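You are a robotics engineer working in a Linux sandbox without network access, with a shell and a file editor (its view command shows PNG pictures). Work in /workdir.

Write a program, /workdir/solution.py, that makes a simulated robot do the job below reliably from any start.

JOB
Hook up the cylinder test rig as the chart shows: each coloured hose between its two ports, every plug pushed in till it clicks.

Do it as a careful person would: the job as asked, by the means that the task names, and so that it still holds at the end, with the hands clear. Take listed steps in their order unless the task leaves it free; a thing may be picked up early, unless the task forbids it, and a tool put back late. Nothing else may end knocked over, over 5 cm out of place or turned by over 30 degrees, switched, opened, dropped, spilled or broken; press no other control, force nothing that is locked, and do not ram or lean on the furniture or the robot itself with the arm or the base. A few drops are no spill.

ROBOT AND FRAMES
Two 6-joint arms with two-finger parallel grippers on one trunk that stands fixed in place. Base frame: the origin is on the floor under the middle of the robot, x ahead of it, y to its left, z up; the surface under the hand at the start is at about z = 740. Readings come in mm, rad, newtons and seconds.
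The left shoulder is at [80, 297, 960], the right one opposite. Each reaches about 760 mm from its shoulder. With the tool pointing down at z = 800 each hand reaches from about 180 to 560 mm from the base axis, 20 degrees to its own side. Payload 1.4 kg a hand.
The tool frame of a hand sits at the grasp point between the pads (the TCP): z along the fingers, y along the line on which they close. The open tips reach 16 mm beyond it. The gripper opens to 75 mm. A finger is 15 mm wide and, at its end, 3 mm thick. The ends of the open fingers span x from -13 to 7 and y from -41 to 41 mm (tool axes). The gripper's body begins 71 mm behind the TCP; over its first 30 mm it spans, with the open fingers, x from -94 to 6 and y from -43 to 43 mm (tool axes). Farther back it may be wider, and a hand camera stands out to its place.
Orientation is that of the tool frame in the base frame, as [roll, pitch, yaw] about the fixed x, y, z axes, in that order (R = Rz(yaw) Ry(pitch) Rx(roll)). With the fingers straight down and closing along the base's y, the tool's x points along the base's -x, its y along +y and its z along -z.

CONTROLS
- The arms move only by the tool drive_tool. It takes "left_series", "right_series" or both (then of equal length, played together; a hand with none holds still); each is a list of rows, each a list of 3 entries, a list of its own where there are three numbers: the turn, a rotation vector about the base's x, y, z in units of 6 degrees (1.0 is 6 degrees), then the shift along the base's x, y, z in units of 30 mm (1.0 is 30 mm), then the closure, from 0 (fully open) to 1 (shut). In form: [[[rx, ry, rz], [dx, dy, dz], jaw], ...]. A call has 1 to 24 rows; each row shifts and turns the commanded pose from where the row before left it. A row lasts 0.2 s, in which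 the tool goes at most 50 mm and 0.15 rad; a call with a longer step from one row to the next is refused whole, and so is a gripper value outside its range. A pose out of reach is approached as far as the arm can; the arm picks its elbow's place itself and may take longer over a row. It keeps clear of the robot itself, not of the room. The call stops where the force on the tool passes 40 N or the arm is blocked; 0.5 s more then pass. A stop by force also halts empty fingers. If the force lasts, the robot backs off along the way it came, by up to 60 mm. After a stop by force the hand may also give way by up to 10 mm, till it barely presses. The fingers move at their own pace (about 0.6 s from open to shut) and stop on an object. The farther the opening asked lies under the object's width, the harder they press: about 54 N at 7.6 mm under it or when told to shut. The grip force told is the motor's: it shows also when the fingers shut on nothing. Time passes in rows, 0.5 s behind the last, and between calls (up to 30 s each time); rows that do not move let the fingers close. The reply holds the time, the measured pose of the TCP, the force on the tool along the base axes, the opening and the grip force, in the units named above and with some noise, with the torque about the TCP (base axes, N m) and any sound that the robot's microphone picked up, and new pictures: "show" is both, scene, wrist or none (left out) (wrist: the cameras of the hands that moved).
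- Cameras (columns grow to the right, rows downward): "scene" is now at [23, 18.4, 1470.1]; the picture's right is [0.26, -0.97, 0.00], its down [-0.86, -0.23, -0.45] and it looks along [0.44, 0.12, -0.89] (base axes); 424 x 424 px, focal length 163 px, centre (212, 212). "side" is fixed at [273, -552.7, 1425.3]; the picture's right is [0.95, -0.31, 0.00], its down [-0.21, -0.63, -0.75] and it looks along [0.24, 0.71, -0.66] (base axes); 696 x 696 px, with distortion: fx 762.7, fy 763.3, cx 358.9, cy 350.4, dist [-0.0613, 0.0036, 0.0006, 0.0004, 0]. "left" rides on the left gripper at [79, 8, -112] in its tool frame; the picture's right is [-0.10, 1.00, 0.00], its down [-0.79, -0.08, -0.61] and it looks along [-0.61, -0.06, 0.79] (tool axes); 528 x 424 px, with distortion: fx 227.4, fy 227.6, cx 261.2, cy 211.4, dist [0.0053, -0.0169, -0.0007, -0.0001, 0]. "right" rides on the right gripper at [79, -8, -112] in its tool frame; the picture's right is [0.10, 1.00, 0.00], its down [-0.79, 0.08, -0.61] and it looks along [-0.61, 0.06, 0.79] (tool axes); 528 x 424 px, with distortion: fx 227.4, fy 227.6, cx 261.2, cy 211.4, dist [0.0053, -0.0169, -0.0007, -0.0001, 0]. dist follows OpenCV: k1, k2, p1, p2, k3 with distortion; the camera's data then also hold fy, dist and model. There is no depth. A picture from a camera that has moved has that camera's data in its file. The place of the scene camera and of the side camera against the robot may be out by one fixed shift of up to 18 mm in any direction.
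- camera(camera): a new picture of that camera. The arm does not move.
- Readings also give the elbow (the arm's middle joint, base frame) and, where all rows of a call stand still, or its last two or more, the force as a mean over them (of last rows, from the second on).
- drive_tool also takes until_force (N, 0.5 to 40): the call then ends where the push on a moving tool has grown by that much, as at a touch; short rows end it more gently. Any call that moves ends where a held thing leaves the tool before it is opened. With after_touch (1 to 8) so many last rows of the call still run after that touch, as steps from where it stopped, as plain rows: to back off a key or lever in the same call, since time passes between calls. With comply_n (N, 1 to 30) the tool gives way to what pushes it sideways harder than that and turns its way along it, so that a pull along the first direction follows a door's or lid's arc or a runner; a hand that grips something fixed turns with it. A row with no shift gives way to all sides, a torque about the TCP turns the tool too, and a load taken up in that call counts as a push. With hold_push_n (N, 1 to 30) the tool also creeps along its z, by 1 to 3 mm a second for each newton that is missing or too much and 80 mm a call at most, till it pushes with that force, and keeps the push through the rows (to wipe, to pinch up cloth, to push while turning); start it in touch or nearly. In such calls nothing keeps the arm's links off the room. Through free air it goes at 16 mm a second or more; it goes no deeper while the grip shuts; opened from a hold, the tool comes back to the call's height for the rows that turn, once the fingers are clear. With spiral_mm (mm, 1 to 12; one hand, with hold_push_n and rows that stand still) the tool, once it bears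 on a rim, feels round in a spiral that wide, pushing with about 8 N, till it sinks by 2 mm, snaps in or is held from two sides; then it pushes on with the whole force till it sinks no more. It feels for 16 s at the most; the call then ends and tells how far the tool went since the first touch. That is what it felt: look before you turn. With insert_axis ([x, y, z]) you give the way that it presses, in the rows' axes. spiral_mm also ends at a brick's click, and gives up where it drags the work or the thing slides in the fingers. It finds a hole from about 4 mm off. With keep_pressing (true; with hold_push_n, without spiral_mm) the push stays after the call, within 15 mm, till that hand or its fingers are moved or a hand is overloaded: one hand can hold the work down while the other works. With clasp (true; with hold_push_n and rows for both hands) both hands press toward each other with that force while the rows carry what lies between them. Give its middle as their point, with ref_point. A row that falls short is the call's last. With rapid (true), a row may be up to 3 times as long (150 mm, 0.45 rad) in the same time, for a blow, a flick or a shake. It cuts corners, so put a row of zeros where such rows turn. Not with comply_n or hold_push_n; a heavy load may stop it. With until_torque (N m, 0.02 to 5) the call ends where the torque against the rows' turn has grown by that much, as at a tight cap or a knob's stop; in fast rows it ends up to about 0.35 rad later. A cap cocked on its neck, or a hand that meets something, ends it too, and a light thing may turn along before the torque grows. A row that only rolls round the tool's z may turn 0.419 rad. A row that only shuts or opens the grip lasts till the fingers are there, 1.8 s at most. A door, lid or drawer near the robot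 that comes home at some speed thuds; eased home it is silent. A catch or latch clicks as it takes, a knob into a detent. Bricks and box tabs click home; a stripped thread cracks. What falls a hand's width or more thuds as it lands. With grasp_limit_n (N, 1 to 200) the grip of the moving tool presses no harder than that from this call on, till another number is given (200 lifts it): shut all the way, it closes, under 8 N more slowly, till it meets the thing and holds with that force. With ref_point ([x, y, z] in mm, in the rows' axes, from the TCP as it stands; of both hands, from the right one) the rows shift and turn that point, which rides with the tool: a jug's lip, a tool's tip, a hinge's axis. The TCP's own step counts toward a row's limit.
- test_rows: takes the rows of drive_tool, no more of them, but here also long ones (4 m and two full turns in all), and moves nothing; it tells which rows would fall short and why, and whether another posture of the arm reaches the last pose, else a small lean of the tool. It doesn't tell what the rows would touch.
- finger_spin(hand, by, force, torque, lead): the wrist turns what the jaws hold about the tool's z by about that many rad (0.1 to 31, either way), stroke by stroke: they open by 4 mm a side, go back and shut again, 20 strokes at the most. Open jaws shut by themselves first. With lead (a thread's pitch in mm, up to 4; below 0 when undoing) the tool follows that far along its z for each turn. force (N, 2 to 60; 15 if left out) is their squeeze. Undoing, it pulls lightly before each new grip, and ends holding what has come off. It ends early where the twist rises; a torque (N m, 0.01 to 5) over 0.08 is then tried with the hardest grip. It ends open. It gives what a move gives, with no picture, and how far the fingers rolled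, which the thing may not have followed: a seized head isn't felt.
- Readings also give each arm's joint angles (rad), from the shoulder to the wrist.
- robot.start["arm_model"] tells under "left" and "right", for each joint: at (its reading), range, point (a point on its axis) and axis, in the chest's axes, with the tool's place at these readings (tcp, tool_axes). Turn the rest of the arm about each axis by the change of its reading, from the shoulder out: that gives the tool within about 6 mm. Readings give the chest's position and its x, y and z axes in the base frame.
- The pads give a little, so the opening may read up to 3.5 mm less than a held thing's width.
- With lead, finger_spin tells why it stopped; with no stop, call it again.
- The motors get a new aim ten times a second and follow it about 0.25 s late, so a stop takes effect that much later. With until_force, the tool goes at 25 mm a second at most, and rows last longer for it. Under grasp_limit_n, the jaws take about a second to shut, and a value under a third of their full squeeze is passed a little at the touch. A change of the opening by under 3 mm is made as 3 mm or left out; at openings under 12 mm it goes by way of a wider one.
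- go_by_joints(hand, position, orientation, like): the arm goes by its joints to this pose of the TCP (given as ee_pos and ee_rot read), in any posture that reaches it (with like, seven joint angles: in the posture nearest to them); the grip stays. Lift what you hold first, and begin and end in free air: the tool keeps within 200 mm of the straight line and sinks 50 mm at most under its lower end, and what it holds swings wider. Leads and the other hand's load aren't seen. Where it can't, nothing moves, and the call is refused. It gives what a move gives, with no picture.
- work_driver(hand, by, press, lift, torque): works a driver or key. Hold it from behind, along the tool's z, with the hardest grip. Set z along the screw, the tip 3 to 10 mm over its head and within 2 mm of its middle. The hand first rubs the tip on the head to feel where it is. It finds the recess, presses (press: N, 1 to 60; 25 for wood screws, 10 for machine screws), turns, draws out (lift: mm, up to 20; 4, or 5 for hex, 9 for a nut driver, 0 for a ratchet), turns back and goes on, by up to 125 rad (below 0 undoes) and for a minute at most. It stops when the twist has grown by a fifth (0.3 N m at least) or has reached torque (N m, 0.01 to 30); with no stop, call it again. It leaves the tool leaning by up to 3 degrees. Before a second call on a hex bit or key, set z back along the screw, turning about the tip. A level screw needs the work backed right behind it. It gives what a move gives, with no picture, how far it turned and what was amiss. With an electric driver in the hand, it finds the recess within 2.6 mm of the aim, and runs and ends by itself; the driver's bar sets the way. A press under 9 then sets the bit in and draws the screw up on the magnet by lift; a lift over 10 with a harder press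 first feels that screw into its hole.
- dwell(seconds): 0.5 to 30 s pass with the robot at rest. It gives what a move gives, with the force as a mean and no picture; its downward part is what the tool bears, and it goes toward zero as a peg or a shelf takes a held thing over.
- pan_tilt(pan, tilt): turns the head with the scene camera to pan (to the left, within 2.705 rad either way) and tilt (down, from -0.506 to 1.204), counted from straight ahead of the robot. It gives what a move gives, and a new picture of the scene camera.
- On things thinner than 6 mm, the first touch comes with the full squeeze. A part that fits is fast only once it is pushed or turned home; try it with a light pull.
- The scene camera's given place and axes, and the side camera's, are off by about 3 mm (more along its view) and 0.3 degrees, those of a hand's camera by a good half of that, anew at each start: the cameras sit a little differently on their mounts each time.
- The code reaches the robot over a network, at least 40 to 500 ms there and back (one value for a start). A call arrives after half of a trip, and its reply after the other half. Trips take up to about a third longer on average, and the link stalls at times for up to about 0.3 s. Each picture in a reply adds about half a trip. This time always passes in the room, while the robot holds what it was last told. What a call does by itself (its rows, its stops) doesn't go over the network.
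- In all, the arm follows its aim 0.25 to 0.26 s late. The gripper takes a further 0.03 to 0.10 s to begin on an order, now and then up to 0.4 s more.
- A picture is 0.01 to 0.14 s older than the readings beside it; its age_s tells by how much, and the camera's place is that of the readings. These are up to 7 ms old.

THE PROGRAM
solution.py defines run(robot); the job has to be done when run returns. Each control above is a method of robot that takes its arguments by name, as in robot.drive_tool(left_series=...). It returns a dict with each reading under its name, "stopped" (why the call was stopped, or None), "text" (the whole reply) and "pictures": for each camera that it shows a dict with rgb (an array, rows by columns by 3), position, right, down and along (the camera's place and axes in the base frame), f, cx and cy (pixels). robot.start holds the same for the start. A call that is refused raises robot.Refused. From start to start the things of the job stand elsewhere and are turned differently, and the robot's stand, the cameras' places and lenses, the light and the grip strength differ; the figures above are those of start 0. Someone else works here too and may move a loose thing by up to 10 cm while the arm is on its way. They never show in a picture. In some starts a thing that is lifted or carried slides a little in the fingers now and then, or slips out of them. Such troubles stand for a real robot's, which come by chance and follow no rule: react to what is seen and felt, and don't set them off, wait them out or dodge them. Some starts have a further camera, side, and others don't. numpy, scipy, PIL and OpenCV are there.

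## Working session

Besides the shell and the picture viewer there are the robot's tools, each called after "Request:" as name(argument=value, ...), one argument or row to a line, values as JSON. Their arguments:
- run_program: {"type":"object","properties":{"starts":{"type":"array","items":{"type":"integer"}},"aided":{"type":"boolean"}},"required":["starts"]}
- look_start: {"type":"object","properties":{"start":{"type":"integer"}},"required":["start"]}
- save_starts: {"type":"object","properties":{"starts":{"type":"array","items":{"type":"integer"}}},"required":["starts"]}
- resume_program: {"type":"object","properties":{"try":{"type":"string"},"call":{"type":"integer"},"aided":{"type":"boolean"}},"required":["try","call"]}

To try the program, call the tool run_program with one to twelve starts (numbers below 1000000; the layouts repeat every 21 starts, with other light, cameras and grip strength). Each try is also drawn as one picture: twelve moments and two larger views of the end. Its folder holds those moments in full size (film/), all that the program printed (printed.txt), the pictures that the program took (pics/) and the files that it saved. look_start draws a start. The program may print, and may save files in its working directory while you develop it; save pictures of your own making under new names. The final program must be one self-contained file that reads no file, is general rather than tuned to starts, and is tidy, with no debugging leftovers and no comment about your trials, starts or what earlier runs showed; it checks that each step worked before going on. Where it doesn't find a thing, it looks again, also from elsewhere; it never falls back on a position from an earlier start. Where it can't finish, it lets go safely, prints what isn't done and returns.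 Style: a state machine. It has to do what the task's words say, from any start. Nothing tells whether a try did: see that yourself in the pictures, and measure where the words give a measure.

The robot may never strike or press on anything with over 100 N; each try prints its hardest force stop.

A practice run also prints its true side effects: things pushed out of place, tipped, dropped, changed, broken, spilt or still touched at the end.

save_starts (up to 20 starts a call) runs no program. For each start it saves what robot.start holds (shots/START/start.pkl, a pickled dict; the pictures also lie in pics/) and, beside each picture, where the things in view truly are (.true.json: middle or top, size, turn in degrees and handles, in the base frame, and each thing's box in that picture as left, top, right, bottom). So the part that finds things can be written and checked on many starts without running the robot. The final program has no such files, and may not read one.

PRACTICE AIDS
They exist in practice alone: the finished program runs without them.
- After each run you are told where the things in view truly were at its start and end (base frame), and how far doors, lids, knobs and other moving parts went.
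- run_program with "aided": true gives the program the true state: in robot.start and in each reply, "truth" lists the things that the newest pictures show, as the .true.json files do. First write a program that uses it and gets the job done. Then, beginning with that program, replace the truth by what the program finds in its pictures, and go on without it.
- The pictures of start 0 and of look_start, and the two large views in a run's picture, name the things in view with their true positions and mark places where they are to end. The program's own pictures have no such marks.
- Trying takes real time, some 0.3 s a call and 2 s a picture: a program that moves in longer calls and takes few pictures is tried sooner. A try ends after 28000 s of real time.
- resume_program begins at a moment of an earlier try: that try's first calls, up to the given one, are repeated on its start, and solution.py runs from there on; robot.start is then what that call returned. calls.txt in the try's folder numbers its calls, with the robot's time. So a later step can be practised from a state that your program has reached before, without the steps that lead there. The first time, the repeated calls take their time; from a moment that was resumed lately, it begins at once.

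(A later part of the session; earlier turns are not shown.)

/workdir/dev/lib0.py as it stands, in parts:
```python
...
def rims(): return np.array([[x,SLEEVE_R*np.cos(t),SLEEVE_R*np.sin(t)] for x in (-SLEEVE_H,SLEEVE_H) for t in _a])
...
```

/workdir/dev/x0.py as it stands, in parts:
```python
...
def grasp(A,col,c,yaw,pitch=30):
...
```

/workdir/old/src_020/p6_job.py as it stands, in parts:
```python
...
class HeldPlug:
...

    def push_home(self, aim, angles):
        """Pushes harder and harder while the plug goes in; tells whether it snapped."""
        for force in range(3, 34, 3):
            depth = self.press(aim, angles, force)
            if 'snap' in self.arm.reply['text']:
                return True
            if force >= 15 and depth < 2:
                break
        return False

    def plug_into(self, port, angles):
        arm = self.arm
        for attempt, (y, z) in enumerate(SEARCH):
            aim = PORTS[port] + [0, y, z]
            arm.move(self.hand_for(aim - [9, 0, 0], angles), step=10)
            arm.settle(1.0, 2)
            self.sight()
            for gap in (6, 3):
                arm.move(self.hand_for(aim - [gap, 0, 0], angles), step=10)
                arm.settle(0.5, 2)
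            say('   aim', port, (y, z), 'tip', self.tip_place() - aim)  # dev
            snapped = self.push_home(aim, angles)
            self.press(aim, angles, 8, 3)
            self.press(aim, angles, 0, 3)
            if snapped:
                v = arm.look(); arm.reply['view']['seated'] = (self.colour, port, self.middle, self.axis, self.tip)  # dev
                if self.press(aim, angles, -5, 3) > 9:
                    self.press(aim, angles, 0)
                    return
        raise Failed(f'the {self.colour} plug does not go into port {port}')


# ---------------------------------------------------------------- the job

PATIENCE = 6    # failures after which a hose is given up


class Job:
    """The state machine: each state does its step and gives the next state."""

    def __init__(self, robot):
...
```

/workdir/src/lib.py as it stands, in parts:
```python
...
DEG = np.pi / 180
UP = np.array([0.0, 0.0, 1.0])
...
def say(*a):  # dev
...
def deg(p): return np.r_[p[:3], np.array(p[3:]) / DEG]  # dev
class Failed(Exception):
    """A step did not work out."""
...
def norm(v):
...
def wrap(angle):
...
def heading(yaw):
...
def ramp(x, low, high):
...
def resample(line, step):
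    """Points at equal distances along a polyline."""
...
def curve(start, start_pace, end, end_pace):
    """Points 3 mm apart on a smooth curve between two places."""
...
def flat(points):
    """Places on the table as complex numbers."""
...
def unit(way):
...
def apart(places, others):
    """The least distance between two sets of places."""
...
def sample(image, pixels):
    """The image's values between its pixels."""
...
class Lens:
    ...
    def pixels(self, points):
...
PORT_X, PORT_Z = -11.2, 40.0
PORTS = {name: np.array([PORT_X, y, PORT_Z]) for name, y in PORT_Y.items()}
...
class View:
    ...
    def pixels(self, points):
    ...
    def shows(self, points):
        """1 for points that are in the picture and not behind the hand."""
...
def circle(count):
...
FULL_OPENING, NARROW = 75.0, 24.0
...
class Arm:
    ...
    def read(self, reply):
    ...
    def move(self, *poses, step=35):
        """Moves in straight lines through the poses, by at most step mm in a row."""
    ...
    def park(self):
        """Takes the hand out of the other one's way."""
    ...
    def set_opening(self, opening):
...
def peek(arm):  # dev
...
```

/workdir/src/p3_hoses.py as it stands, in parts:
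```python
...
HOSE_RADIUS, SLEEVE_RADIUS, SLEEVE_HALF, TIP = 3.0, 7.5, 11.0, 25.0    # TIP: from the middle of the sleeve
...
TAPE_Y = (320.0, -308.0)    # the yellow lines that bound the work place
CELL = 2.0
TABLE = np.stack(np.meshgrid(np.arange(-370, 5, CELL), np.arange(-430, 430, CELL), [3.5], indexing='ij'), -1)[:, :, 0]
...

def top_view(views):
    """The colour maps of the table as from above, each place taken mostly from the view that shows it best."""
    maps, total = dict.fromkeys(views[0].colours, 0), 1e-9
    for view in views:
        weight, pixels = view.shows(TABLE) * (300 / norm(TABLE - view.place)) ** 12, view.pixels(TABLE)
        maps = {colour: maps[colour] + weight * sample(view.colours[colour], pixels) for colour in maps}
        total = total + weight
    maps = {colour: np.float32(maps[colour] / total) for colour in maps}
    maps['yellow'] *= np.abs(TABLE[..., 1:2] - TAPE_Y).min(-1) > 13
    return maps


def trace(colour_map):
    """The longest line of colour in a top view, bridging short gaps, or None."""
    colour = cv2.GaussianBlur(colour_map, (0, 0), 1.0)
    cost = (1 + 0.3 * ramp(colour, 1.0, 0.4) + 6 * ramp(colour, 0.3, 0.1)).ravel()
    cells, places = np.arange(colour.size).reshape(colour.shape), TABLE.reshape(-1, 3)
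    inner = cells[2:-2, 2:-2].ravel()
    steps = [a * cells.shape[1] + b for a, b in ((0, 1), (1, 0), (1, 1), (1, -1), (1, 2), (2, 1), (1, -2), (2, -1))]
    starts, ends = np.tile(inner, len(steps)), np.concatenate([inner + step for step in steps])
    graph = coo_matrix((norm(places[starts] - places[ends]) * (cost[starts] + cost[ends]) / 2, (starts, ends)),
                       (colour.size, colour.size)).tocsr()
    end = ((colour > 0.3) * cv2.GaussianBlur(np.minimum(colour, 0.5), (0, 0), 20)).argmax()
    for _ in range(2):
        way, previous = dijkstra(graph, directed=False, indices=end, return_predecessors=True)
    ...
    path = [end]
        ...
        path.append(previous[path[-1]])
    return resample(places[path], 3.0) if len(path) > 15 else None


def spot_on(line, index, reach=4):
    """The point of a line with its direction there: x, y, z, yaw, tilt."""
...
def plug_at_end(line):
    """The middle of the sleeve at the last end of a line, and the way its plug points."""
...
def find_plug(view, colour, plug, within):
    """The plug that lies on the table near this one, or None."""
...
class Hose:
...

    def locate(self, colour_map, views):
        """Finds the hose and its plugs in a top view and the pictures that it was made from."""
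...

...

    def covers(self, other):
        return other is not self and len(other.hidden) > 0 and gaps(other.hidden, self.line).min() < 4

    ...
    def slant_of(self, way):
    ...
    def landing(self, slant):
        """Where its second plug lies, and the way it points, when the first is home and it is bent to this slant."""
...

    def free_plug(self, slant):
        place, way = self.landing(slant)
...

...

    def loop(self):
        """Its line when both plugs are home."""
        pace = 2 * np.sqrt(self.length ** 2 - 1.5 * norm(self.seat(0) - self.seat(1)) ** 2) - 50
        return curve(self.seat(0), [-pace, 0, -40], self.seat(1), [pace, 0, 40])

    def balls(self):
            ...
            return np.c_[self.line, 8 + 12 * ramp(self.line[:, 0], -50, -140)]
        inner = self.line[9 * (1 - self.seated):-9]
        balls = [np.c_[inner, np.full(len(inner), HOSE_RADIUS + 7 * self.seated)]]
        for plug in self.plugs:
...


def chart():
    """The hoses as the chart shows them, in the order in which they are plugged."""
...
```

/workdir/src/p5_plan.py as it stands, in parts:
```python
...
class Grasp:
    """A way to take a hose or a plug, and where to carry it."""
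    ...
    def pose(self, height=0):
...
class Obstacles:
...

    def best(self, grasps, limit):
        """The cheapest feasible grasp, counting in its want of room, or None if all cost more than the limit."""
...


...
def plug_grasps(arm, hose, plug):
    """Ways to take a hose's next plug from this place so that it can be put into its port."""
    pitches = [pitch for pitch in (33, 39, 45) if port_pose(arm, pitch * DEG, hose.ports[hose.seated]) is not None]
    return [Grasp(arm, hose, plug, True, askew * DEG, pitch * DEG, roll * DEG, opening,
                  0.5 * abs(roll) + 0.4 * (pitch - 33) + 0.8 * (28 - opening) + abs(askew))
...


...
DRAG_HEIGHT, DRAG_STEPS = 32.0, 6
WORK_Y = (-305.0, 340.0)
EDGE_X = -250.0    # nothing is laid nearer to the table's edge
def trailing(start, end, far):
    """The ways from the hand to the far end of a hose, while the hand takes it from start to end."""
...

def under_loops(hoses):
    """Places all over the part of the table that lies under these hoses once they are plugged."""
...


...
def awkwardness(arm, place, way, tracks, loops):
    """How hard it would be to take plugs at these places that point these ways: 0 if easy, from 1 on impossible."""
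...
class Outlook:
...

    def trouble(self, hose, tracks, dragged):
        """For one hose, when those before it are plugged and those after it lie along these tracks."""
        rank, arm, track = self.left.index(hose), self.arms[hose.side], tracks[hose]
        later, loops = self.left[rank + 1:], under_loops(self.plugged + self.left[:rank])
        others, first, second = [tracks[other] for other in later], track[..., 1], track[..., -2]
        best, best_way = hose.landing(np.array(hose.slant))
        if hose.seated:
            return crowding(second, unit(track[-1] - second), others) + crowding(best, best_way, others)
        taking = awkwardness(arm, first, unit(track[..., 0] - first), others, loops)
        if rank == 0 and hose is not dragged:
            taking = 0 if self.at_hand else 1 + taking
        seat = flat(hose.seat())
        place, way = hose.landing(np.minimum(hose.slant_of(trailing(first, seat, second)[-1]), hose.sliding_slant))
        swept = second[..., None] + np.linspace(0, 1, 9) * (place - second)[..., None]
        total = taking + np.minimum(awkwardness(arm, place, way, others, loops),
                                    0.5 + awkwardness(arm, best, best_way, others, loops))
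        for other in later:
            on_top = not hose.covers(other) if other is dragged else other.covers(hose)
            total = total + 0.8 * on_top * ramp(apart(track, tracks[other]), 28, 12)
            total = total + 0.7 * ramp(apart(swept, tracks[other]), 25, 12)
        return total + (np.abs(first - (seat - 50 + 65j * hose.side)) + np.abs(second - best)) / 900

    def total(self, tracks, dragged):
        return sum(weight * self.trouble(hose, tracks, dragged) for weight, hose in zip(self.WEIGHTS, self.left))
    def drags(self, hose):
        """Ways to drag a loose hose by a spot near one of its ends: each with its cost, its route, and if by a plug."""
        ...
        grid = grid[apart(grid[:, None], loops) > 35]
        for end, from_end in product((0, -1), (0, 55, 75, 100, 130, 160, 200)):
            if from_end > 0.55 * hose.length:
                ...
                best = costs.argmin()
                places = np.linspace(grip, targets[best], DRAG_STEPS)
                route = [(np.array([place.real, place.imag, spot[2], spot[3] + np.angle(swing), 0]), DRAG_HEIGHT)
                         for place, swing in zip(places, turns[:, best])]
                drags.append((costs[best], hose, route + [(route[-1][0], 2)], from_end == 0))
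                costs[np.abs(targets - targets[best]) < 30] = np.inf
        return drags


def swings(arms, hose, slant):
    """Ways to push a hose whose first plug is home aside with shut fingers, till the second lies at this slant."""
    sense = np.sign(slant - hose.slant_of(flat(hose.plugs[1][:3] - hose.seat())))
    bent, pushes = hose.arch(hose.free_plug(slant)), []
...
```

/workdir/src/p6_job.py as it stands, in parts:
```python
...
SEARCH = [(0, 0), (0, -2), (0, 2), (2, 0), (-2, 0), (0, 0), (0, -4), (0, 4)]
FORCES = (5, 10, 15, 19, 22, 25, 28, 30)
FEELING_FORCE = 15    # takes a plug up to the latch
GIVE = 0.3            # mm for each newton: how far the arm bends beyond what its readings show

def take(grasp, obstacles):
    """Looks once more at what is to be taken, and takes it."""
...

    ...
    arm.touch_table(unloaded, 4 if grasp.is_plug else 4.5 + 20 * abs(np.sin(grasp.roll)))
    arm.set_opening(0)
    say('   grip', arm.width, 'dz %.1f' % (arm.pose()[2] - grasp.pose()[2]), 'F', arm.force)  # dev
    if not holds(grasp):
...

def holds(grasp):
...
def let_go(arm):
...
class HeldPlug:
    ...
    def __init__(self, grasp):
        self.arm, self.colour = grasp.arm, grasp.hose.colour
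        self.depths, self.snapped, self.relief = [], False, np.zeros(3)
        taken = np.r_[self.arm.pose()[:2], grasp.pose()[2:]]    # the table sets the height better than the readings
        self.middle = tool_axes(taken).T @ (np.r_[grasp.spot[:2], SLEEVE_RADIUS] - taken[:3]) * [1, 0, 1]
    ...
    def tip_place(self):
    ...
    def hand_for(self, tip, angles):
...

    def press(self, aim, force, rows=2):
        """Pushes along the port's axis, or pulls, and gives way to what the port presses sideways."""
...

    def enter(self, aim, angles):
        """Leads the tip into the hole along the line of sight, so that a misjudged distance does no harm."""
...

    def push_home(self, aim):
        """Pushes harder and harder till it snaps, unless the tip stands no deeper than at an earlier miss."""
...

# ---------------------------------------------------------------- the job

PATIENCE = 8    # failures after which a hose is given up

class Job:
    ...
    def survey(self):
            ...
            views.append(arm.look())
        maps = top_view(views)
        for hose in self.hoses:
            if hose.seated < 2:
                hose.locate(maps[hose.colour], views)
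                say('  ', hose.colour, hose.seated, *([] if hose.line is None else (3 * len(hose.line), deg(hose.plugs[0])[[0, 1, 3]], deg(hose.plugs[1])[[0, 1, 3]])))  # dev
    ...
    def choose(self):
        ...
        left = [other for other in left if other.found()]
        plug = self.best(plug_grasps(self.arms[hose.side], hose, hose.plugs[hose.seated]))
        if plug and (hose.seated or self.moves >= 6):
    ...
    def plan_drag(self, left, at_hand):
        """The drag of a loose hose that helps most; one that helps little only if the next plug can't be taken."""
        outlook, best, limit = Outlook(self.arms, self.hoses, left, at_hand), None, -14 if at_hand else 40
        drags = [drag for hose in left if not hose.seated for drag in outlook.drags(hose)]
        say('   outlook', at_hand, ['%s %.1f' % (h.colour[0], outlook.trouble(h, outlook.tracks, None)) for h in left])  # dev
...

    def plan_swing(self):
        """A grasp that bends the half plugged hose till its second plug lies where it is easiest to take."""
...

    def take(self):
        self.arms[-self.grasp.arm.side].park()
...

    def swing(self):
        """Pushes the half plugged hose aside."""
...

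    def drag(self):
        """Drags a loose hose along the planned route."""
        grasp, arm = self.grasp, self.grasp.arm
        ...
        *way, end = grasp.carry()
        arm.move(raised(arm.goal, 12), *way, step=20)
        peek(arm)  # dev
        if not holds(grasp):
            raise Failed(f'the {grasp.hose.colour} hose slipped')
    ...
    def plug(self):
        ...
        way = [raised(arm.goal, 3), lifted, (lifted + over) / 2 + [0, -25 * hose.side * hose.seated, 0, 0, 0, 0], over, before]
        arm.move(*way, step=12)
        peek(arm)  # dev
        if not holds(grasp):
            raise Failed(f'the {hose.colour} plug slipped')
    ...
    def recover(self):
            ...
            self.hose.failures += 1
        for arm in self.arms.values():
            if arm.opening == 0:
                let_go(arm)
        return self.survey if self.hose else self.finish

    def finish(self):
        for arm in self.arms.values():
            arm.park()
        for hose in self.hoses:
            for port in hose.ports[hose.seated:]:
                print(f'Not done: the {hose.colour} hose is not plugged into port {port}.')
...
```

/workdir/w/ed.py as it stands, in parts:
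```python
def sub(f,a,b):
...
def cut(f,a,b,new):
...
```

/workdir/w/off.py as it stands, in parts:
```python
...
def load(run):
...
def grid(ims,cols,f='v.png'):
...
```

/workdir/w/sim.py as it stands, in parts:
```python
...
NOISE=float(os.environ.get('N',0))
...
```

View /workdir/w/v.png

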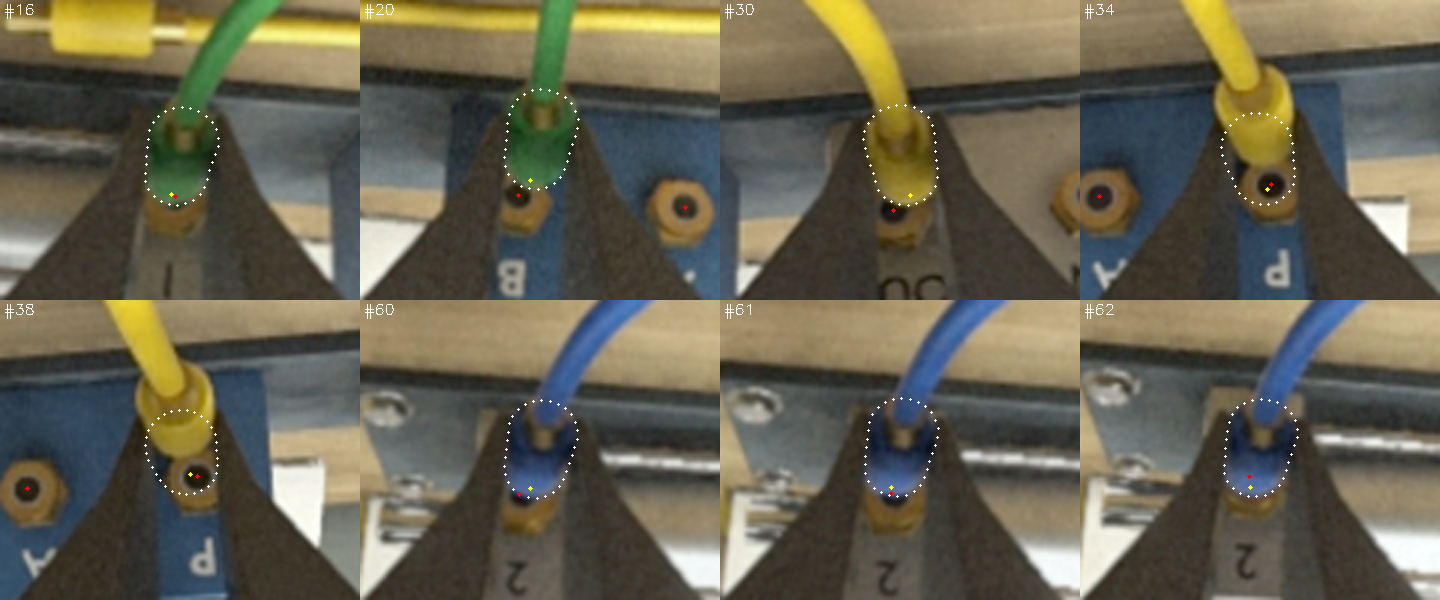

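```bash
cd /workdir/w; awk '/^STATE/{on=($4==204||$4==226)} on' ../runs/022_start20/out.txt | sed -E 's/ +/ /g; s/\[ /[/g' | grep -v steer | cut -c1-170 | head -44; grep -B8 'STATE choose call 204' ../runs/022_start20/out.txt | grep yellow;  python3 - <<'E'
from s1 import *
arms,V=load('022_start20*'); ims=[]
for i in (31,32,33,37):
    v=V[i]; ims.append(np.uint8(255*(v.rgb[...,::-1]/255)**.8))
grid(ims,2)
E
```

```text
STATE choose call 204 cpu 26 t 367 16:33:35
CHOOSE yellow 1 slant 46 dist 284
 plan plug yellow [-221. -74.3 -109.5] [] cost 2
STATE plug call 204 cpu 26 t 367 16:33:35
right move [-122. -467.1 200. -10. 25. 0. ] err [-4.5 0.1 0. -1.2 -1.1 -0.1] F [-1.9 1.3 -0.8] w 24.2
TAKE left yellow plug [-216.4 -61.5 14.5 -109.5 39. 0. ] 28 askew 0 cost 2 [130.7 6.3]
left move [-216.4 -61.5 46.5 -109.5 39. 0. ] err [-2.6 3.7 1.3 0.5 -1.2 -0.5] F [0.4 -0.4 0.7] w 28.4
 view #33 left ports 1 edges 16 innov [-0.2 -0.3 0.1] [0.1 -0.1 -0.1]
 plug yellow [-209.5 -64. 7.7 -97.8 0.2] score 1.25 quality 0.72
 found [11.5 10.3 0.2 11.6 0.2] drift [0. 0. -0.]
left move [-208.7 -58.1 34.5 -97.8 39. 0. ] err [-4. 2.4 2.4 -0.9 -0.5 -0.9] F [-0.2 1. 1.8] w 28.4
left move [-208.7 -58.1 20.5 -97.8 39. 0. ] err [0.2 -0.2 0.8 -0.4 -0.6 -0.9] F [-0.9 1.4 3.9] w 28.6
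left move [-208.7 -58.1 18.9 -97.8 39. 0. ] err [0.3 -0.5 1.5 -0.3 -0.4 -0.9] F [-1.3 2.8 5.9] w 28.6
 grip 13.4 dz 7.0 F [-1.2 2.4 4.6]
 in hand [10.9 0. -7. ]
left move [-60.1 48. 50. 0. 39. 0. ] err [1.4 0.1 1. 0.5 -0.6 -0.5] F [-2.5 1.6 1. ] w 13.4
 try P 0 0
left move [-58.1 48. 49. 0. 39. 0. ] err [2.8 0.2 0.6 0.5 -0.5 -0.4] F [-2.7 1.8 0.8] w 13.4
 view #34 left ports 2 edges 219 innov [-1.3 0.1 -1.6] [-0.1 -0.5 -0.2]
 held [-43.7 47.2 43.3 0.3 -0.1] moved [1.6 -0.4 1.1 0. -0. ] quality 0.12 drift [-0.8 -0.5 -0.4]
left move [-208.7 -58.1 21.9 -97.8 39. 0. ] err [4.1 -0.3 -0.9 1.1 -1.1 -0.7] F [-0.2 1.7 1.9] w 13.4
FAILED the yellow plug is not seen in the fingers
STATE choose call 226 cpu 27 t 420 16:35:01
CHOOSE yellow 1 slant 45 dist 284
 plan plug yellow [-221.9 -73.6 -109.8] [] cost 2
STATE plug call 226 cpu 28 t 420 16:35:01
right move [-122. -467.1 200. -10. 25. 0. ] err [-2.4 0.2 3.6 -1.2 -0.7 -0.2] F [-1.6 3.3 -1.4] w 24.2
TAKE left yellow plug [-216.9 -59.7 14.1 -109.8 45. 0. ] 28 askew 0 cost 2 [129.7 7.3]
left move [-216.9 -59.7 46.1 -109.8 45. 0. ] err [-2.1 4.2 1.6 1. -1.5 -0.8] F [-0.8 0. 0.7] w 27.4
 view #37 left ports 1 edges 19 innov [0.2 -0.4 -0.2] [0. -0.1 0. ]
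 plug yellow [-208.8 -60.5 7.8 -103.2 0.3] score 1.25 quality 0.74
 found [13.1 13.1 0.3 6.6 0.3] drift [0. 0. 0.]
left move [-207.8 -56. 34.1 -103.2 45. 0. ] err [-4.8 1.7 1.7 -0.6 -0.6 -0.7] F [1.1 -0.5 1.1] w 27.4
left move [-207.8 -56. 20.1 -103.2 45. 0. ] err [-0.6 -1.1 0.7 -0. -0.4 -0.8] F [-0.1 1.1 4.1] w 27.4
left move [-207.8 -56. 18.5 -103.2 45. 0. ] err [-0.8 -1.4 1.4 0.1 -0.1 -1. ] F [-0.2 2.6 6.6] w 27.6
 grip 13.4 dz 6.2 F [-1.7 3.5 4.8]
 in hand [11.2 0. -6.6]
left move [-60.4 48. 49.6 0. 45. 0. ] err [-0.7 -1.2 -0.3 0.8 -0.8 -0.3] F [-1.2 1.1 1. ] w 13.4
 try P 0 0
left move [-58.4 48. 48.6 0. 45. 0. ] err [-0.7 -1.9 -1. 0.9 -0.8 -0.3] F [-2.6 2. 1. ] w 13.4
 view #38 left ports 2 edges 193 innov [-0.4 0. -1.4] [-0. -0.4 -0.2]
 held [-46.9 46.1 41.4 0.7 -0.4] moved [1.2 0.5 0.8 -0. -0. ] quality 0.07 drift [-0.2 -0.5 -0.3]
left move [-207.8 -56. 21.5 -103.2 45. 0. ] err [1.7 0.2 -0.7 1.3 -1.1 -1.1] F [0.3 0.3 2.1] w 13.4
FAILED the yellow plug is not seen in the fingers
   plug yellow [-208.3  -61.4    7.3  -98.3    0. ] score 1.25 quality 0.59
   yellow 1 306 [-22.2 128.    0. ] [-221.   -74.3 -109.5]
```

View /workdir/w/v.png

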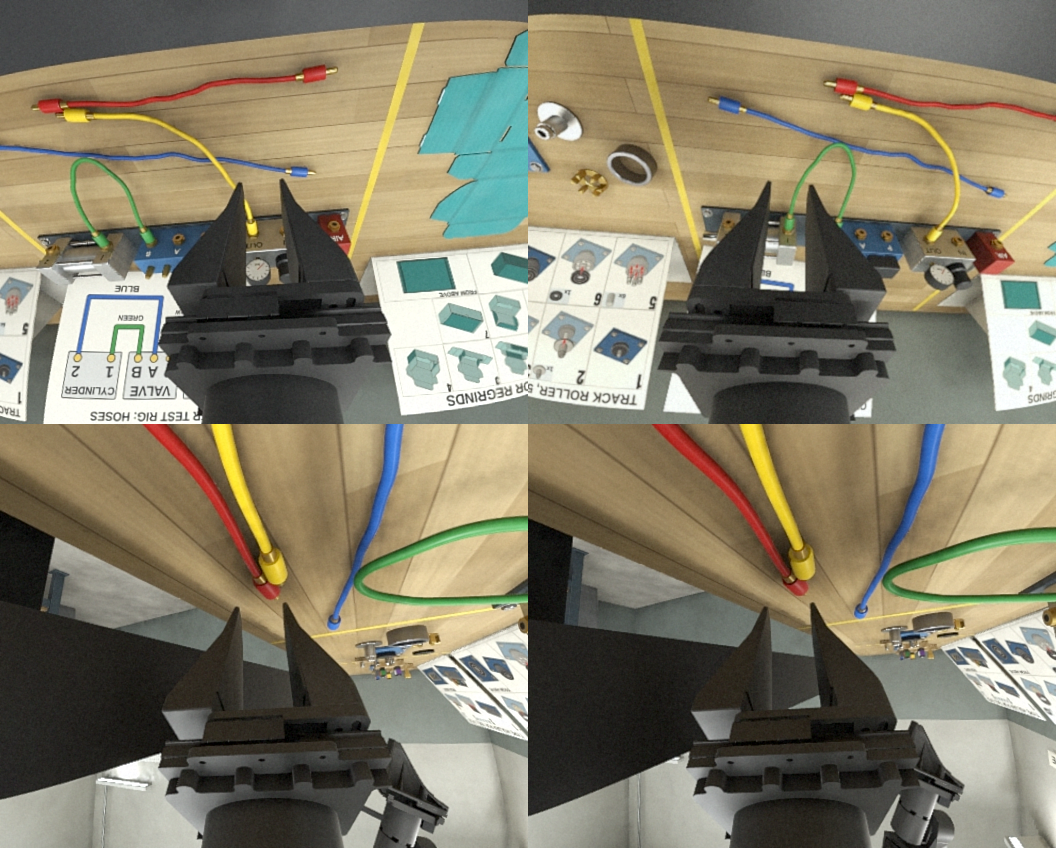

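```bash
cd /workdir/w; cp -r ../src ../old/src_023; cat ed.py; cat sim.py
```

```text
def sub(f,a,b):
    f='/workdir/src/'+f; s=open(f).read(); assert s.count(a)==1,(f,a,s.count(a)); open(f,'w').write(s.replace(a,b))
def cut(f,a,b,new):
    f='/workdir/src/'+f; s=open(f).read(); i=s.index(a); j=s.index(b,i) if b else len(s); open(f,'w').write(s[:i]+new+s[j:])
# kinematic dry run of the planner
from off import *
from lay import layout,BGR
import time,sys,os
def setline(h,ends):
    ends=np.array(ends,float); ends[:,2]=3.5
    if -h.side*ends[0,1]>-h.side*ends[1,1]: ends=ends[::-1]
    u=(ends[1]-ends[0]); u/=norm(u); h.line=resample(np.array([ends[0]-20*u,ends[1]+20*u]),3.0); y=yaw_of(u)
    h.plugs=[np.r_[ends[0,:2],7.5,wrap(y+np.pi),0],np.r_[ends[1,:2],7.5,y,0]]; h.hidden=np.zeros((0,3))
def cover(job,over):
    for h in job.hoses:
        if h.seated<2: h.hidden=np.vstack([np.zeros((0,3))]+[h.line[gaps(h.line,o.line)<3] for o in job.hoses if o is not h and (over.get((o,h)) or o.seated and not h.seated)])
def drawjob(job,o,txt):
    im=np.full((130,250,3),255,np.uint8); px=lambda p:np.stack([125-p[...,1]/3,10-p[...,0]/3],-1).astype(np.int32)
    cv2.polylines(im,[px(np.array([[-6,300],[-6,-282]]))],False,(0,0,0),2); cv2.polylines(im,[px(np.array([[207-o[0],400],[207-o[0],-400]]))],False,(255,0,255),1)
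    for h in job.hoses: cv2.polylines(im,[px(h.line)],False,BGR[h.colour[0]],2)
    cv2.putText(im,txt,(3,126),0,.4,(0,0,0)); cv2.rectangle(im,(0,0),(249,129),(0,0,0),1); return im
st=pickle.load(open('/workdir/runs/017_start7/log.pkl','rb'))[0]
lib.say=(lambda *a:print(*a)) if os.environ.get('V') else lambda *a:None
NOISE=float(os.environ.get('N',0))
def sim(i,ims=None):
    job=Job(Fake(st)); L=layout(i); s=''; t=time.time(); n=0
    H={h.colour[0]:h for h in job.hoses}
    if os.environ.get('O'): job.hoses=[H[c] for c in os.environ['O']]
    for a in job.arms.values(): a.fit[6:9]=*ORI[i],740
    for h in job.hoses: setline(h,L[h.colour[0]])
    over={(H[a],H[b]):'byrg'.index(a)>'byrg'.index(b) for a in H for b in H if a!=b}
    if ims is not None: ims.append(drawjob(job,ORI[i],'%d'%i))
    for step in range(40):
        cover(job,over)
        try: state=job.choose()
        except Failed as e:
            s+=' FAIL'; job.mishaps+=1; job.hose.failures+=1
            if job.mishaps>2: break
            continue
        if state==job.finish: break
        g=job.grasp; h=g.hose; cov=[o.colour[0] for o in job.hoses if h.seated==0 and o.seated==0 and o.covers(h)]; job.mishaps=0
        crossed={o:gaps(h.line,o.line).min()<4 for o in job.hoses if o is not h}
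        if state==job.plug:
            h.seated+=1; txt=h.colour[0].upper()+str(h.seated); job.moves=0
            if h.seated==1:
                sl=min(h.slant_of(trailing(flat(h.plugs[0]),flat(h.seat()),flat(h.plugs[1]))[-1]),h.sliding_slant)+np.random.randn()*NOISE*.3*DEG
                h.plugs=[np.r_[h.seat(),0,0],h.free_plug(sl)]; h.line=h.arch(h.plugs[1])
            else: h.line=h.loop()
        else:
            job.moves+=1; tgt=g.route[-1][0]; n+=1
            if h.seated: tgt=tgt[:3]+14*(g.route[-2][0]-tgt)[:3]/norm((g.route[-2][0]-tgt)[:3])
            if h.seated:
                sl=min(np.arange(20,90)*DEG,key=lambda a:gaps(tgt,h.arch(h.free_plug(a)))); h.plugs[1]=h.free_plug(min(sl,h.slant)); h.line=h.arch(h.plugs[1]); txt=h.colour[0]+'S'
            else:
                e=np.array([tgt[:3]+turn((tgt[3]-g.spot[3])*UP)@(p[:3]-g.spot[:3]) for p in h.plugs])+np.random.randn(2,3)*NOISE; e[:,2]=0; m=e.mean(0); e=m+(e-m)*(h.length+3)/norm(e[0]-e[1])
                d=[norm(p[:2]-g.spot[:2]) for p in h.plugs]; setline(h,e); txt='%s%d/%d'%(h.colour[0],1+np.argmin(d),min(d))
        for o in crossed:
            if not crossed[o]: over[h,o]=True; over[o,h]=False
        txt+=('_'+''.join(cov) if cov else '')+('r%d'%(g.roll/DEG) if g.roll else '')+(':%d'%g.cost if g.cost>9 else ''); s+=' '+txt
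        if ims is not None: ims.append(drawjob(job,ORI[i],'%d %s'%(i,txt)))
    print(i,ORI[i],n,s,'%.0fs'%(time.time()-t),flush=True); return n
if __name__=='__main__':
    ims=[]
    print(sum(sim(i,ims) for i in (map(int,sys.argv[1:]) if sys.argv[1:] else range(21))))
    if sys.argv[1:]: grid(ims,6)
```

```bash
cd /workdir/w; python3 - <<'E'
from ed import *
f='p3_hoses.py'
cut(f,'def top_view(views):','def trace(','''def top_view(views, colour, surface):
    """A colour map of a surface as from above, each place taken mostly from the view that shows it best."""
    weights = [view.shows(surface) * (300 / norm(surface - view.place)) ** 12 for view in views]
    seen = sum(weight * sample(view.colours[colour], view.pixels(surface)) for weight, view in zip(weights, views))
    is_tape = (np.abs(surface[..., 1:2] - TAPE_Y).min(-1) < 13) & (colour == 'yellow')
    return np.float32(seen / (sum(weights) + 1e-9) * ~is_tape)


''')
sub(f,'def trace(colour_map):','def trace(colour_map, surface):')
sub(f,"return resample(places[path], 3.0) if","return resample(surface.reshape(-1, 3)[path], 3.0) if")
cut(f,'    def locate(self','    def covers(','''    def locate(self, views):
        """Finds the hose and its plugs in pictures from above; from a port, it slopes down to the table."""
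        slope = (1 + np.cos(np.pi * ramp(norm((TABLE - self.seat())[..., :2]), 0, 260))) / 2
        surface = TABLE + self.seated * slope[..., None] * (PORT_Z - TABLE[0, 0, 2]) * UP
        colour_map = top_view(views, self.colour, surface)
        line = self.line = trace(colour_map, surface)
        if line is None:
            return
        if np.diff(norm(line[[0, -1]] - self.seat()) if self.seated else -self.side * line[[0, -1], 1]) < 0:
            line = line[::-1]
        self.hidden = line[sample(colour_map, (line - TABLE[0, 0])[:, [1, 0]] / CELL) < 0.3]
        if self.seated:
            line = resample(np.vstack([self.seat(), line[norm(line - self.seat()).argmin() + 8:]]), 3.0)
            missing = self.length + 17 - 3.0 * len(line)
            if missing > 15:    # the robot's platform or a loop hides that end
                line = resample(np.vstack([line, line[-1] + missing * heading(spot_on(line, len(line) - 9, 8)[3])]), 3.0)
        self.line, self.plugs = line, [np.r_[self.seat(), 0, 0]] * self.seated
        for toward in (line[::-1], line)[self.seated:]:
            rough = plug_at_end(toward)
            view = max(views, key=lambda v: v.shows(rough[:3]) / norm(rough[:3] - v.place))
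            fitted = find_plug(view, self.colour, rough, 12)
            self.plugs.append(rough if fitted is None else fitted)

    def found(self):
        """Whether it was seen from end to end."""
        return self.line is not None and self.length - 10 < 3.0 * len(self.line) < self.length + 90

''')
sub(f,"if len(path) > 15 else None","if len(path) > 25 else None")
cut(f,'    def free_plug(self','    def loop(','''    def arch(self, slant):
        """Its line from its first port to where its second plug lies at this slant."""
        place, way = self.landing(slant)
        return curve(self.seat(), [-1.1 * self.length, 0, -20], [place.real, place.imag, SLEEVE_RADIUS],
                     0.9 * self.length * heading(np.angle(way)) - 20 * UP)

''')
sub(f,"pace = 2 * np.sqrt(self.length ** 2 - 1.5 * norm(self.seat(0) - self.seat(1)) ** 2) - 50","pace = 2 * np.sqrt(self.length ** 2 - norm(self.seat(0) - self.seat(1)) ** 2) - 30")
sub(f,"""        inner = self.line[9 * (1 - self.seated):-9]
        balls = [np.c_[inner, np.full(len(inner), HOSE_RADIUS + 7 * self.seated)]]""","""        inner = self.line[9 * (1 - self.seated):-12]
        balls = [np.c_[inner, HOSE_RADIUS + 7 * ramp(inner[:, 2], 4, 15)]]""")
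sub(f,"9 * (1 - self.seated):-12]","9 * (1 - self.seated):-9]")

f='p5_plan.py'
sub(f,"""    return [Grasp(arm, hose, plug, True, askew * DEG,""","""    if plug[0] < EDGE_X - 50:
        return []
    return [Grasp(arm, hose, plug, True, askew * DEG,""")
cut(f,'    def trouble(self','        for other in later:','''    def trouble(self, hose, tracks, dragged):
        """For one hose, when those before it are plugged and those after it lie along these tracks."""
        rank, arm, track = self.left.index(hose), self.arms[hose.side], tracks[hose]
        later, loops = self.left[rank + 1:], under_loops(self.plugged + self.left[:rank])
        others, first, second = [tracks[other] for other in later], track[..., 1], track[..., -2]
        best, best_way = hose.landing(np.array(hose.slant))

        def with_second_at(place, way):
            return np.minimum(awkwardness(arm, place, way, others, loops),
                              0.5 + awkwardness(arm, best, best_way, others, loops))

        if hose.seated and hose is dragged:
            return awkwardness(arm, second, unit(track[..., -1] - second), others, loops) + np.abs(second - best) / 300
        if hose.seated:
            return 1 + with_second_at(second, unit(track[-1] - second))
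        taking = awkwardness(arm, first, unit(track[..., 0] - first), others, loops)
        if rank == 0 and hose is not dragged:
            taking = 0 if self.at_hand else 1 + taking
        seat = flat(hose.seat())
        place, way = hose.landing(np.minimum(hose.slant_of(trailing(first, seat, second)[-1]), hose.sliding_slant))
        swept = second[..., None] + np.linspace(0, 1, 9) * (place - second)[..., None]
        total = taking + with_second_at(place, way)
''')
cut(f,'''

def swings(arms''',None,'''
    def swings(self, hose):
        """Ways to lay the free end of a half plugged hose at another slant, given like the drags."""
        slants = hose.slant + np.arange(0, -22, -3) * DEG
        places, ways = hose.landing(slants)
        tracks = places[:, None] + ways[:, None] * np.array([-150, -100, -50, 0, TIP])
        costs = 40 * (self.total({**self.tracks, hose: tracks}, hose) - self.present)
        costs += 30 * ramp(np.abs(places - flat(hose.plugs[1])), 20, 5)
        seat, present, swings = flat(hose.seat()), hose.slant_of(flat(hose.plugs[1][:3] - hose.seat())), []
        for best, from_end in product(np.argsort(costs)[:3], FROM_END):
            index = len(hose.line) - (from_end + 18) // 3
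            spot = spot_on(hose.line, index) if from_end else hose.plugs[1]
            lag = np.clip(slants[best] - present, 0, 0.5) * from_end / hose.length    # of the free end behind the hand
            arch = hose.arch(slants[best] + lag)
            end = spot_on(arch, len(arch) - 1 - from_end // 3)
            shares = np.linspace(0, 1, DRAG_STEPS)
            places = seat + (flat(spot) - seat) * ((flat(end) - seat) / (flat(spot) - seat)) ** shares
            route = route_along(spot, places, shares * wrap(end[3] - spot[3]))
            swings.append((costs[best] + 8 * (from_end / 130) ** 2, hose, route, from_end == 0))
        return swings
''')
sub(f,"""                places = np.linspace(grip, targets[best], DRAG_STEPS)
                route = [(np.array([place.real, place.imag, spot[2], spot[3] + np.angle(swing), 0]), DRAG_HEIGHT)
                         for place, swing in zip(places, turns[:, best])]
                drags.append((costs[best], hose, route + [(route[-1][0], 2)], from_end == 0))
""","""                route = route_along(spot, np.linspace(grip, targets[best], DRAG_STEPS), np.angle(turns[:, best]))
                drags.append((costs[best], hose, route, from_end == 0))
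""")
sub(f,"product((0, -1), (0, 55, 75, 100, 130, 160, 200)):","product((0, -1), FROM_END):")
sub(f,"WORK_Y = (","FROM_END = (0, 55, 75, 100, 130, 160, 200)    # where a hose may be taken: 0 is its plug\nWORK_Y = (")
sub(f,"def under_loops(","""def route_along(spot, places, turns):
    \"\"\"The spots through which a spot is carried, each with the height over them; at the last it is set down.\"\"\"
    spots = [np.array([place.real, place.imag, spot[2], spot[3] + by, 0]) for place, by in zip(places, turns)]
    return [(spot, DRAG_HEIGHT) for spot in spots] + [(spots[-1], 2)]


def under_loops(""")

f='p6_job.py'
cut(f,'FORCES = (','GIVE = ','''FEELING = (5, 10, 14)                   # newtons that take a plug up to the latch
PUSHING = np.arange(15.5, 30, 1.5)      # and over it, while it is rocked a little: yaw, pitch, roll
ROCKING = np.array([(1, 0, 0), (0, -1, 0), (-1, 0, 0), (0, 1, 0)]) * 2.5 * DEG
''')
sub(f,"GIVE = 0.3            #","GIVE = 0.3                              #")
sub(f,"""    arm.set_opening(0)
    say('   grip'""","""    if grasp.is_plug and arm.pose()[2] > grasp.pose()[2] + 5:
        raise Failed(f'something lies in the way of taking the {colour} plug')
    arm.set_opening(0)
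    say('   grip'""")
cut(f,'    def press(self, aim, force','    def enter(','''    def press(self, aim, force, angles, rows=2):
        """Pushes along the port's axis, and gives way to what the port presses sideways."""
        arm = self.arm
        self.relief = (self.relief + 0.5 * arm.force * [0, 1, 1]) * (force > FEELING[0])
        hand = self.hand_for(np.r_[PORT_X + self.depth() + np.sign(force), aim[1:]], angles)
        try:
            arm.press(hand, self.tip_place(), self.relief + [force, 0, 0], rows)
        finally:
            self.snapped |= 'snap' in arm.reply['text']
            say('   press', force, 'depth %.1f' % self.depth(), 'tip', self.tip_place() - aim, deg(arm.pose())[3:], 'F', arm.force, 'rel', self.relief[1:], *[l for l in arm.reply['text'].split('\\n') if 'heard' in l])  # dev

''')
cut(f,'    def push_home(','# ---------------------------------------------------------------- the job','''    def push_home(self, aim, angles):
        """Pushes harder and harder till it snaps; tells whether the tip went into the hole at all."""
        self.snapped, entered = False, True
        with suppress(Failed):
            for force in FEELING:
                self.press(aim, force, self.arm.goal[3:] if force == FEELING[0] else angles)
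            for step, force in enumerate(PUSHING):
                astray = norm((self.tip_place() - aim)[1:]) > 11
                if astray or step >= 2 and self.depth() < min(self.rims, default=-2) + 3.5:
                    entered = False
                    self.rims.append(self.depth())
                if self.snapped or not entered:
                    break
                self.press(aim, force, angles + ROCKING[step % 4] * [-self.arm.side, 1, 1])
        self.press(aim, 0, angles, 5)
        return entered

    def is_fast(self):
        """Tries the plug with a light pull, since a snap may go unheard."""
        arm, home, depth = self.arm, self.arm.goal, self.depth()
        with suppress(Failed):
            arm.move(home - [10, 0, 0, 0, 0, 0], step=4)
        say('   pull', 'gave %.1f' % (depth - self.depth()), 'from %.1f' % depth, 'F', arm.force, 'w', arm.width, self.snapped)  # dev
        if depth - self.depth() > 4.5:
            return False
        arm.move(home, step=4)
        return True

    def take_again(self, aim, angles):
        """Grips at the port, in case the plug has stayed in it when it slipped."""
        self.arm.set_opening(NARROW)
        self.arm.move(self.hand_for(aim + [5, 0, 0], angles), step=8)
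        self.arm.set_opening(0)

    def plug_into(self, port, angles):
        entries = 0
        for y, z in SEARCH:
            say('   try', port, y, z)  # dev
            aim = PORTS[port] + [0, y, z]
            self.enter(aim, angles)
            entries += self.push_home(aim, angles)
            if not holds(self.grasp):
                self.take_again(aim, angles)
            if holds(self.grasp) and self.is_fast():
                return
            if entries == 3 or not holds(self.grasp):
                break
        raise Failed(f'the {self.colour} plug does not go into port {port}')


''')
sub(f,"""        self.arm, self.colour = grasp.arm, grasp.hose.colour
        self.depths, self.snapped, self.relief = [], False, np.zeros(3)
""","""        self.grasp, self.arm, self.colour = grasp, grasp.arm, grasp.hose.colour
        self.snapped, self.relief = False, np.zeros(3)
        self.rims = []    # the depths at which the tip stood on the port's rim
""")
sub(f,"PATIENCE = 8 ","PATIENCE = 12 ")
sub(f,"        maps = top_view(views)\n","")
sub(f,"hose.locate(maps[hose.colour], views)","hose.locate(views)")
cut(f,"        plug = self.best(plug_grasps(self.arms[hose.side], hose, hose.plugs[hose.seated]))","    def best(",'''        plug = None
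        if self.mishaps % 3 < 2:    # else it has failed twice where it lies
            plug = self.best(plug_grasps(self.arms[hose.side], hose, hose.plugs[hose.seated]))
        loops = under_loops([other for other in self.hoses if other.seated == 2])
        trapped = hose.seated and apart(flat(hose.line[-45:]), loops) < 10
        if plug and (hose.seated and not trapped or self.moves >= 6):
            self.grasp = plug
        elif self.moves >= 10:
            self.grasp, self.moves = None, 6
        else:
            self.grasp = self.plan_drag(left, plug is not None and not trapped) or plug
        if not self.grasp:
            raise Failed(f'no way to take the {hose.colour} hose')
        say('   plan', 'plug' if self.grasp is plug else 'move', self.grasp.hose.colour, deg(self.grasp.spot)[[0, 1, 3]], [deg(s)[[0, 1, 3]] for s, _ in self.grasp.route[-1:]], 'cost %.0f' % self.grasp.cost)  # dev
        return self.plug if self.grasp is plug else self.drag

''')
sub(f,"The drag of a loose hose that helps most","The drag of a hose that helps most")
sub(f,"drags = [drag for hose in left if not hose.seated for drag in outlook.drags(hose)]","drags = [drag for hose in left for drag in (outlook.swings(hose) if hose.seated else outlook.drags(hose))]")
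cut(f,"    def plan_swing(","    def take(self)","")
cut(f,"    def swing(","    def drag(","")
sub(f,'"""Drags a loose hose along','"""Drags a hose along')
sub(f,"        arm.move(*way, step=12)\n        peek(arm)  # dev\n","        arm.move(*way, step=12)\n")
sub(f,"step=20)\n        peek(arm)  # dev\n","step=20)\n")
cut(f,"        for arm in self.arms.values():\n            if arm.opening == 0:","        for hose in self.hoses:\n            for port",'''        for arm in self.arms.values():
            if arm.opening == 0:
                let_go(arm)
        return self.survey if self.hose and self.mishaps <= 4 * PATIENCE else self.finish

    def finish(self):
        for arm in self.arms.values():
            with suppress(Failed):
                arm.park()
''')
E
cd ../src; ./build.py; cd ../w; python3 - <<'E'
s=open('sim.py').read()
s=s.replace("h.plugs=[np.r_[h.seat(),0,0],h.free_plug(sl)]; h.line=h.arch(h.plugs[1])","setarch(h,sl)")
s=s.replace("            if h.seated: tgt=tgt[:3]+14*(g.route[-2][0]-tgt)[:3]/norm((g.route[-2][0]-tgt)[:3])\n","")
s=s.replace("h.arch(h.free_plug(a)))); h.plugs[1]=h.free_plug(min(sl,h.slant)); h.line=h.arch(h.plugs[1]); txt=h.colour[0]+'S'","h.arch(a))); d=norm(g.spot[:2]-h.plugs[1][:2]); setarch(h,min(sl,h.slant-3*DEG)); txt=h.colour[0]+'S/%d'%d")
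s=s.replace("def cover(","""def setarch(h,sl):
    p,w=h.landing(sl); h.plugs=[np.r_[h.seat(),0,0],np.r_[p.real,p.imag,7.5,np.angle(w),0]]; l=h.arch(sl); h.line=resample(np.vstack([l,l[-1]+17*heading(np.angle(w))]),3.0)
def cover(""")
s=s.replace("h.sliding_slant)+np.random.randn()*NOISE*.3*DEG","h.sliding_slant)+np.random.randn()*NOISE*.3*DEG+float(os.environ.get('S',0))*DEG")
open('sim.py','w').write(s)
E
cat > loc.py <<'E'
# loc.py run: re-locate the hoses at each survey with the current code
from s1 import *
lib.say=lambda *a:None
run=sys.argv[1]; arms,V=load(run+'*'); ims=[]; idx=[i for i,v in enumerate(V) if 'survey' in v.reply]
for n in map(int,sys.argv[2:]):
    i=idx[n]; vs=V[i-1:i+1]; ii=[]; H=chart(); txt=''
    for h,(c,s,l,pl) in zip(H,V[i].reply['survey']):
        h.seated=s
        if s<2: h.locate(vs)
        else: h.line=h.loop()
        if s==1 and h.line is not None: txt+=' %s len %d plug %s'%(c,3*len(h.line),deg(h.plugs[1])[[0,1,3]])
    for v in vs:
        im=v.rgb[...,::-1].astype(np.uint8).copy()
        for h in H:
            if h.line is None: continue
            for p in v.pixels(h.line[::4]): cv2.circle(im,tuple(map(int,p)),1,(255,255,255) if h.seated<2 else (255,0,255),-1)
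            if h.seated<2:
                for p in h.plugs[h.seated:]: cv2.circle(im,tuple(map(int,v.pixels(p[:3]))),10,(0,0,0),1)
        ims.append(im[:270])
    print(n,txt)
grid(ims,4 if len(ims)>8 else 2)
E
python3 loc.py 022_start7 5 8 14 18
```

```text
5  yellow len 336 plug [-142.8  -95.9  -86.9]
8  yellow len 321 plug [-114.6  -91.4  -71.2]
14  yellow len 327 plug [-235.6  -49.7 -118.5]
18  blue len 462 plug [-147.1  144.9   99.4]
```

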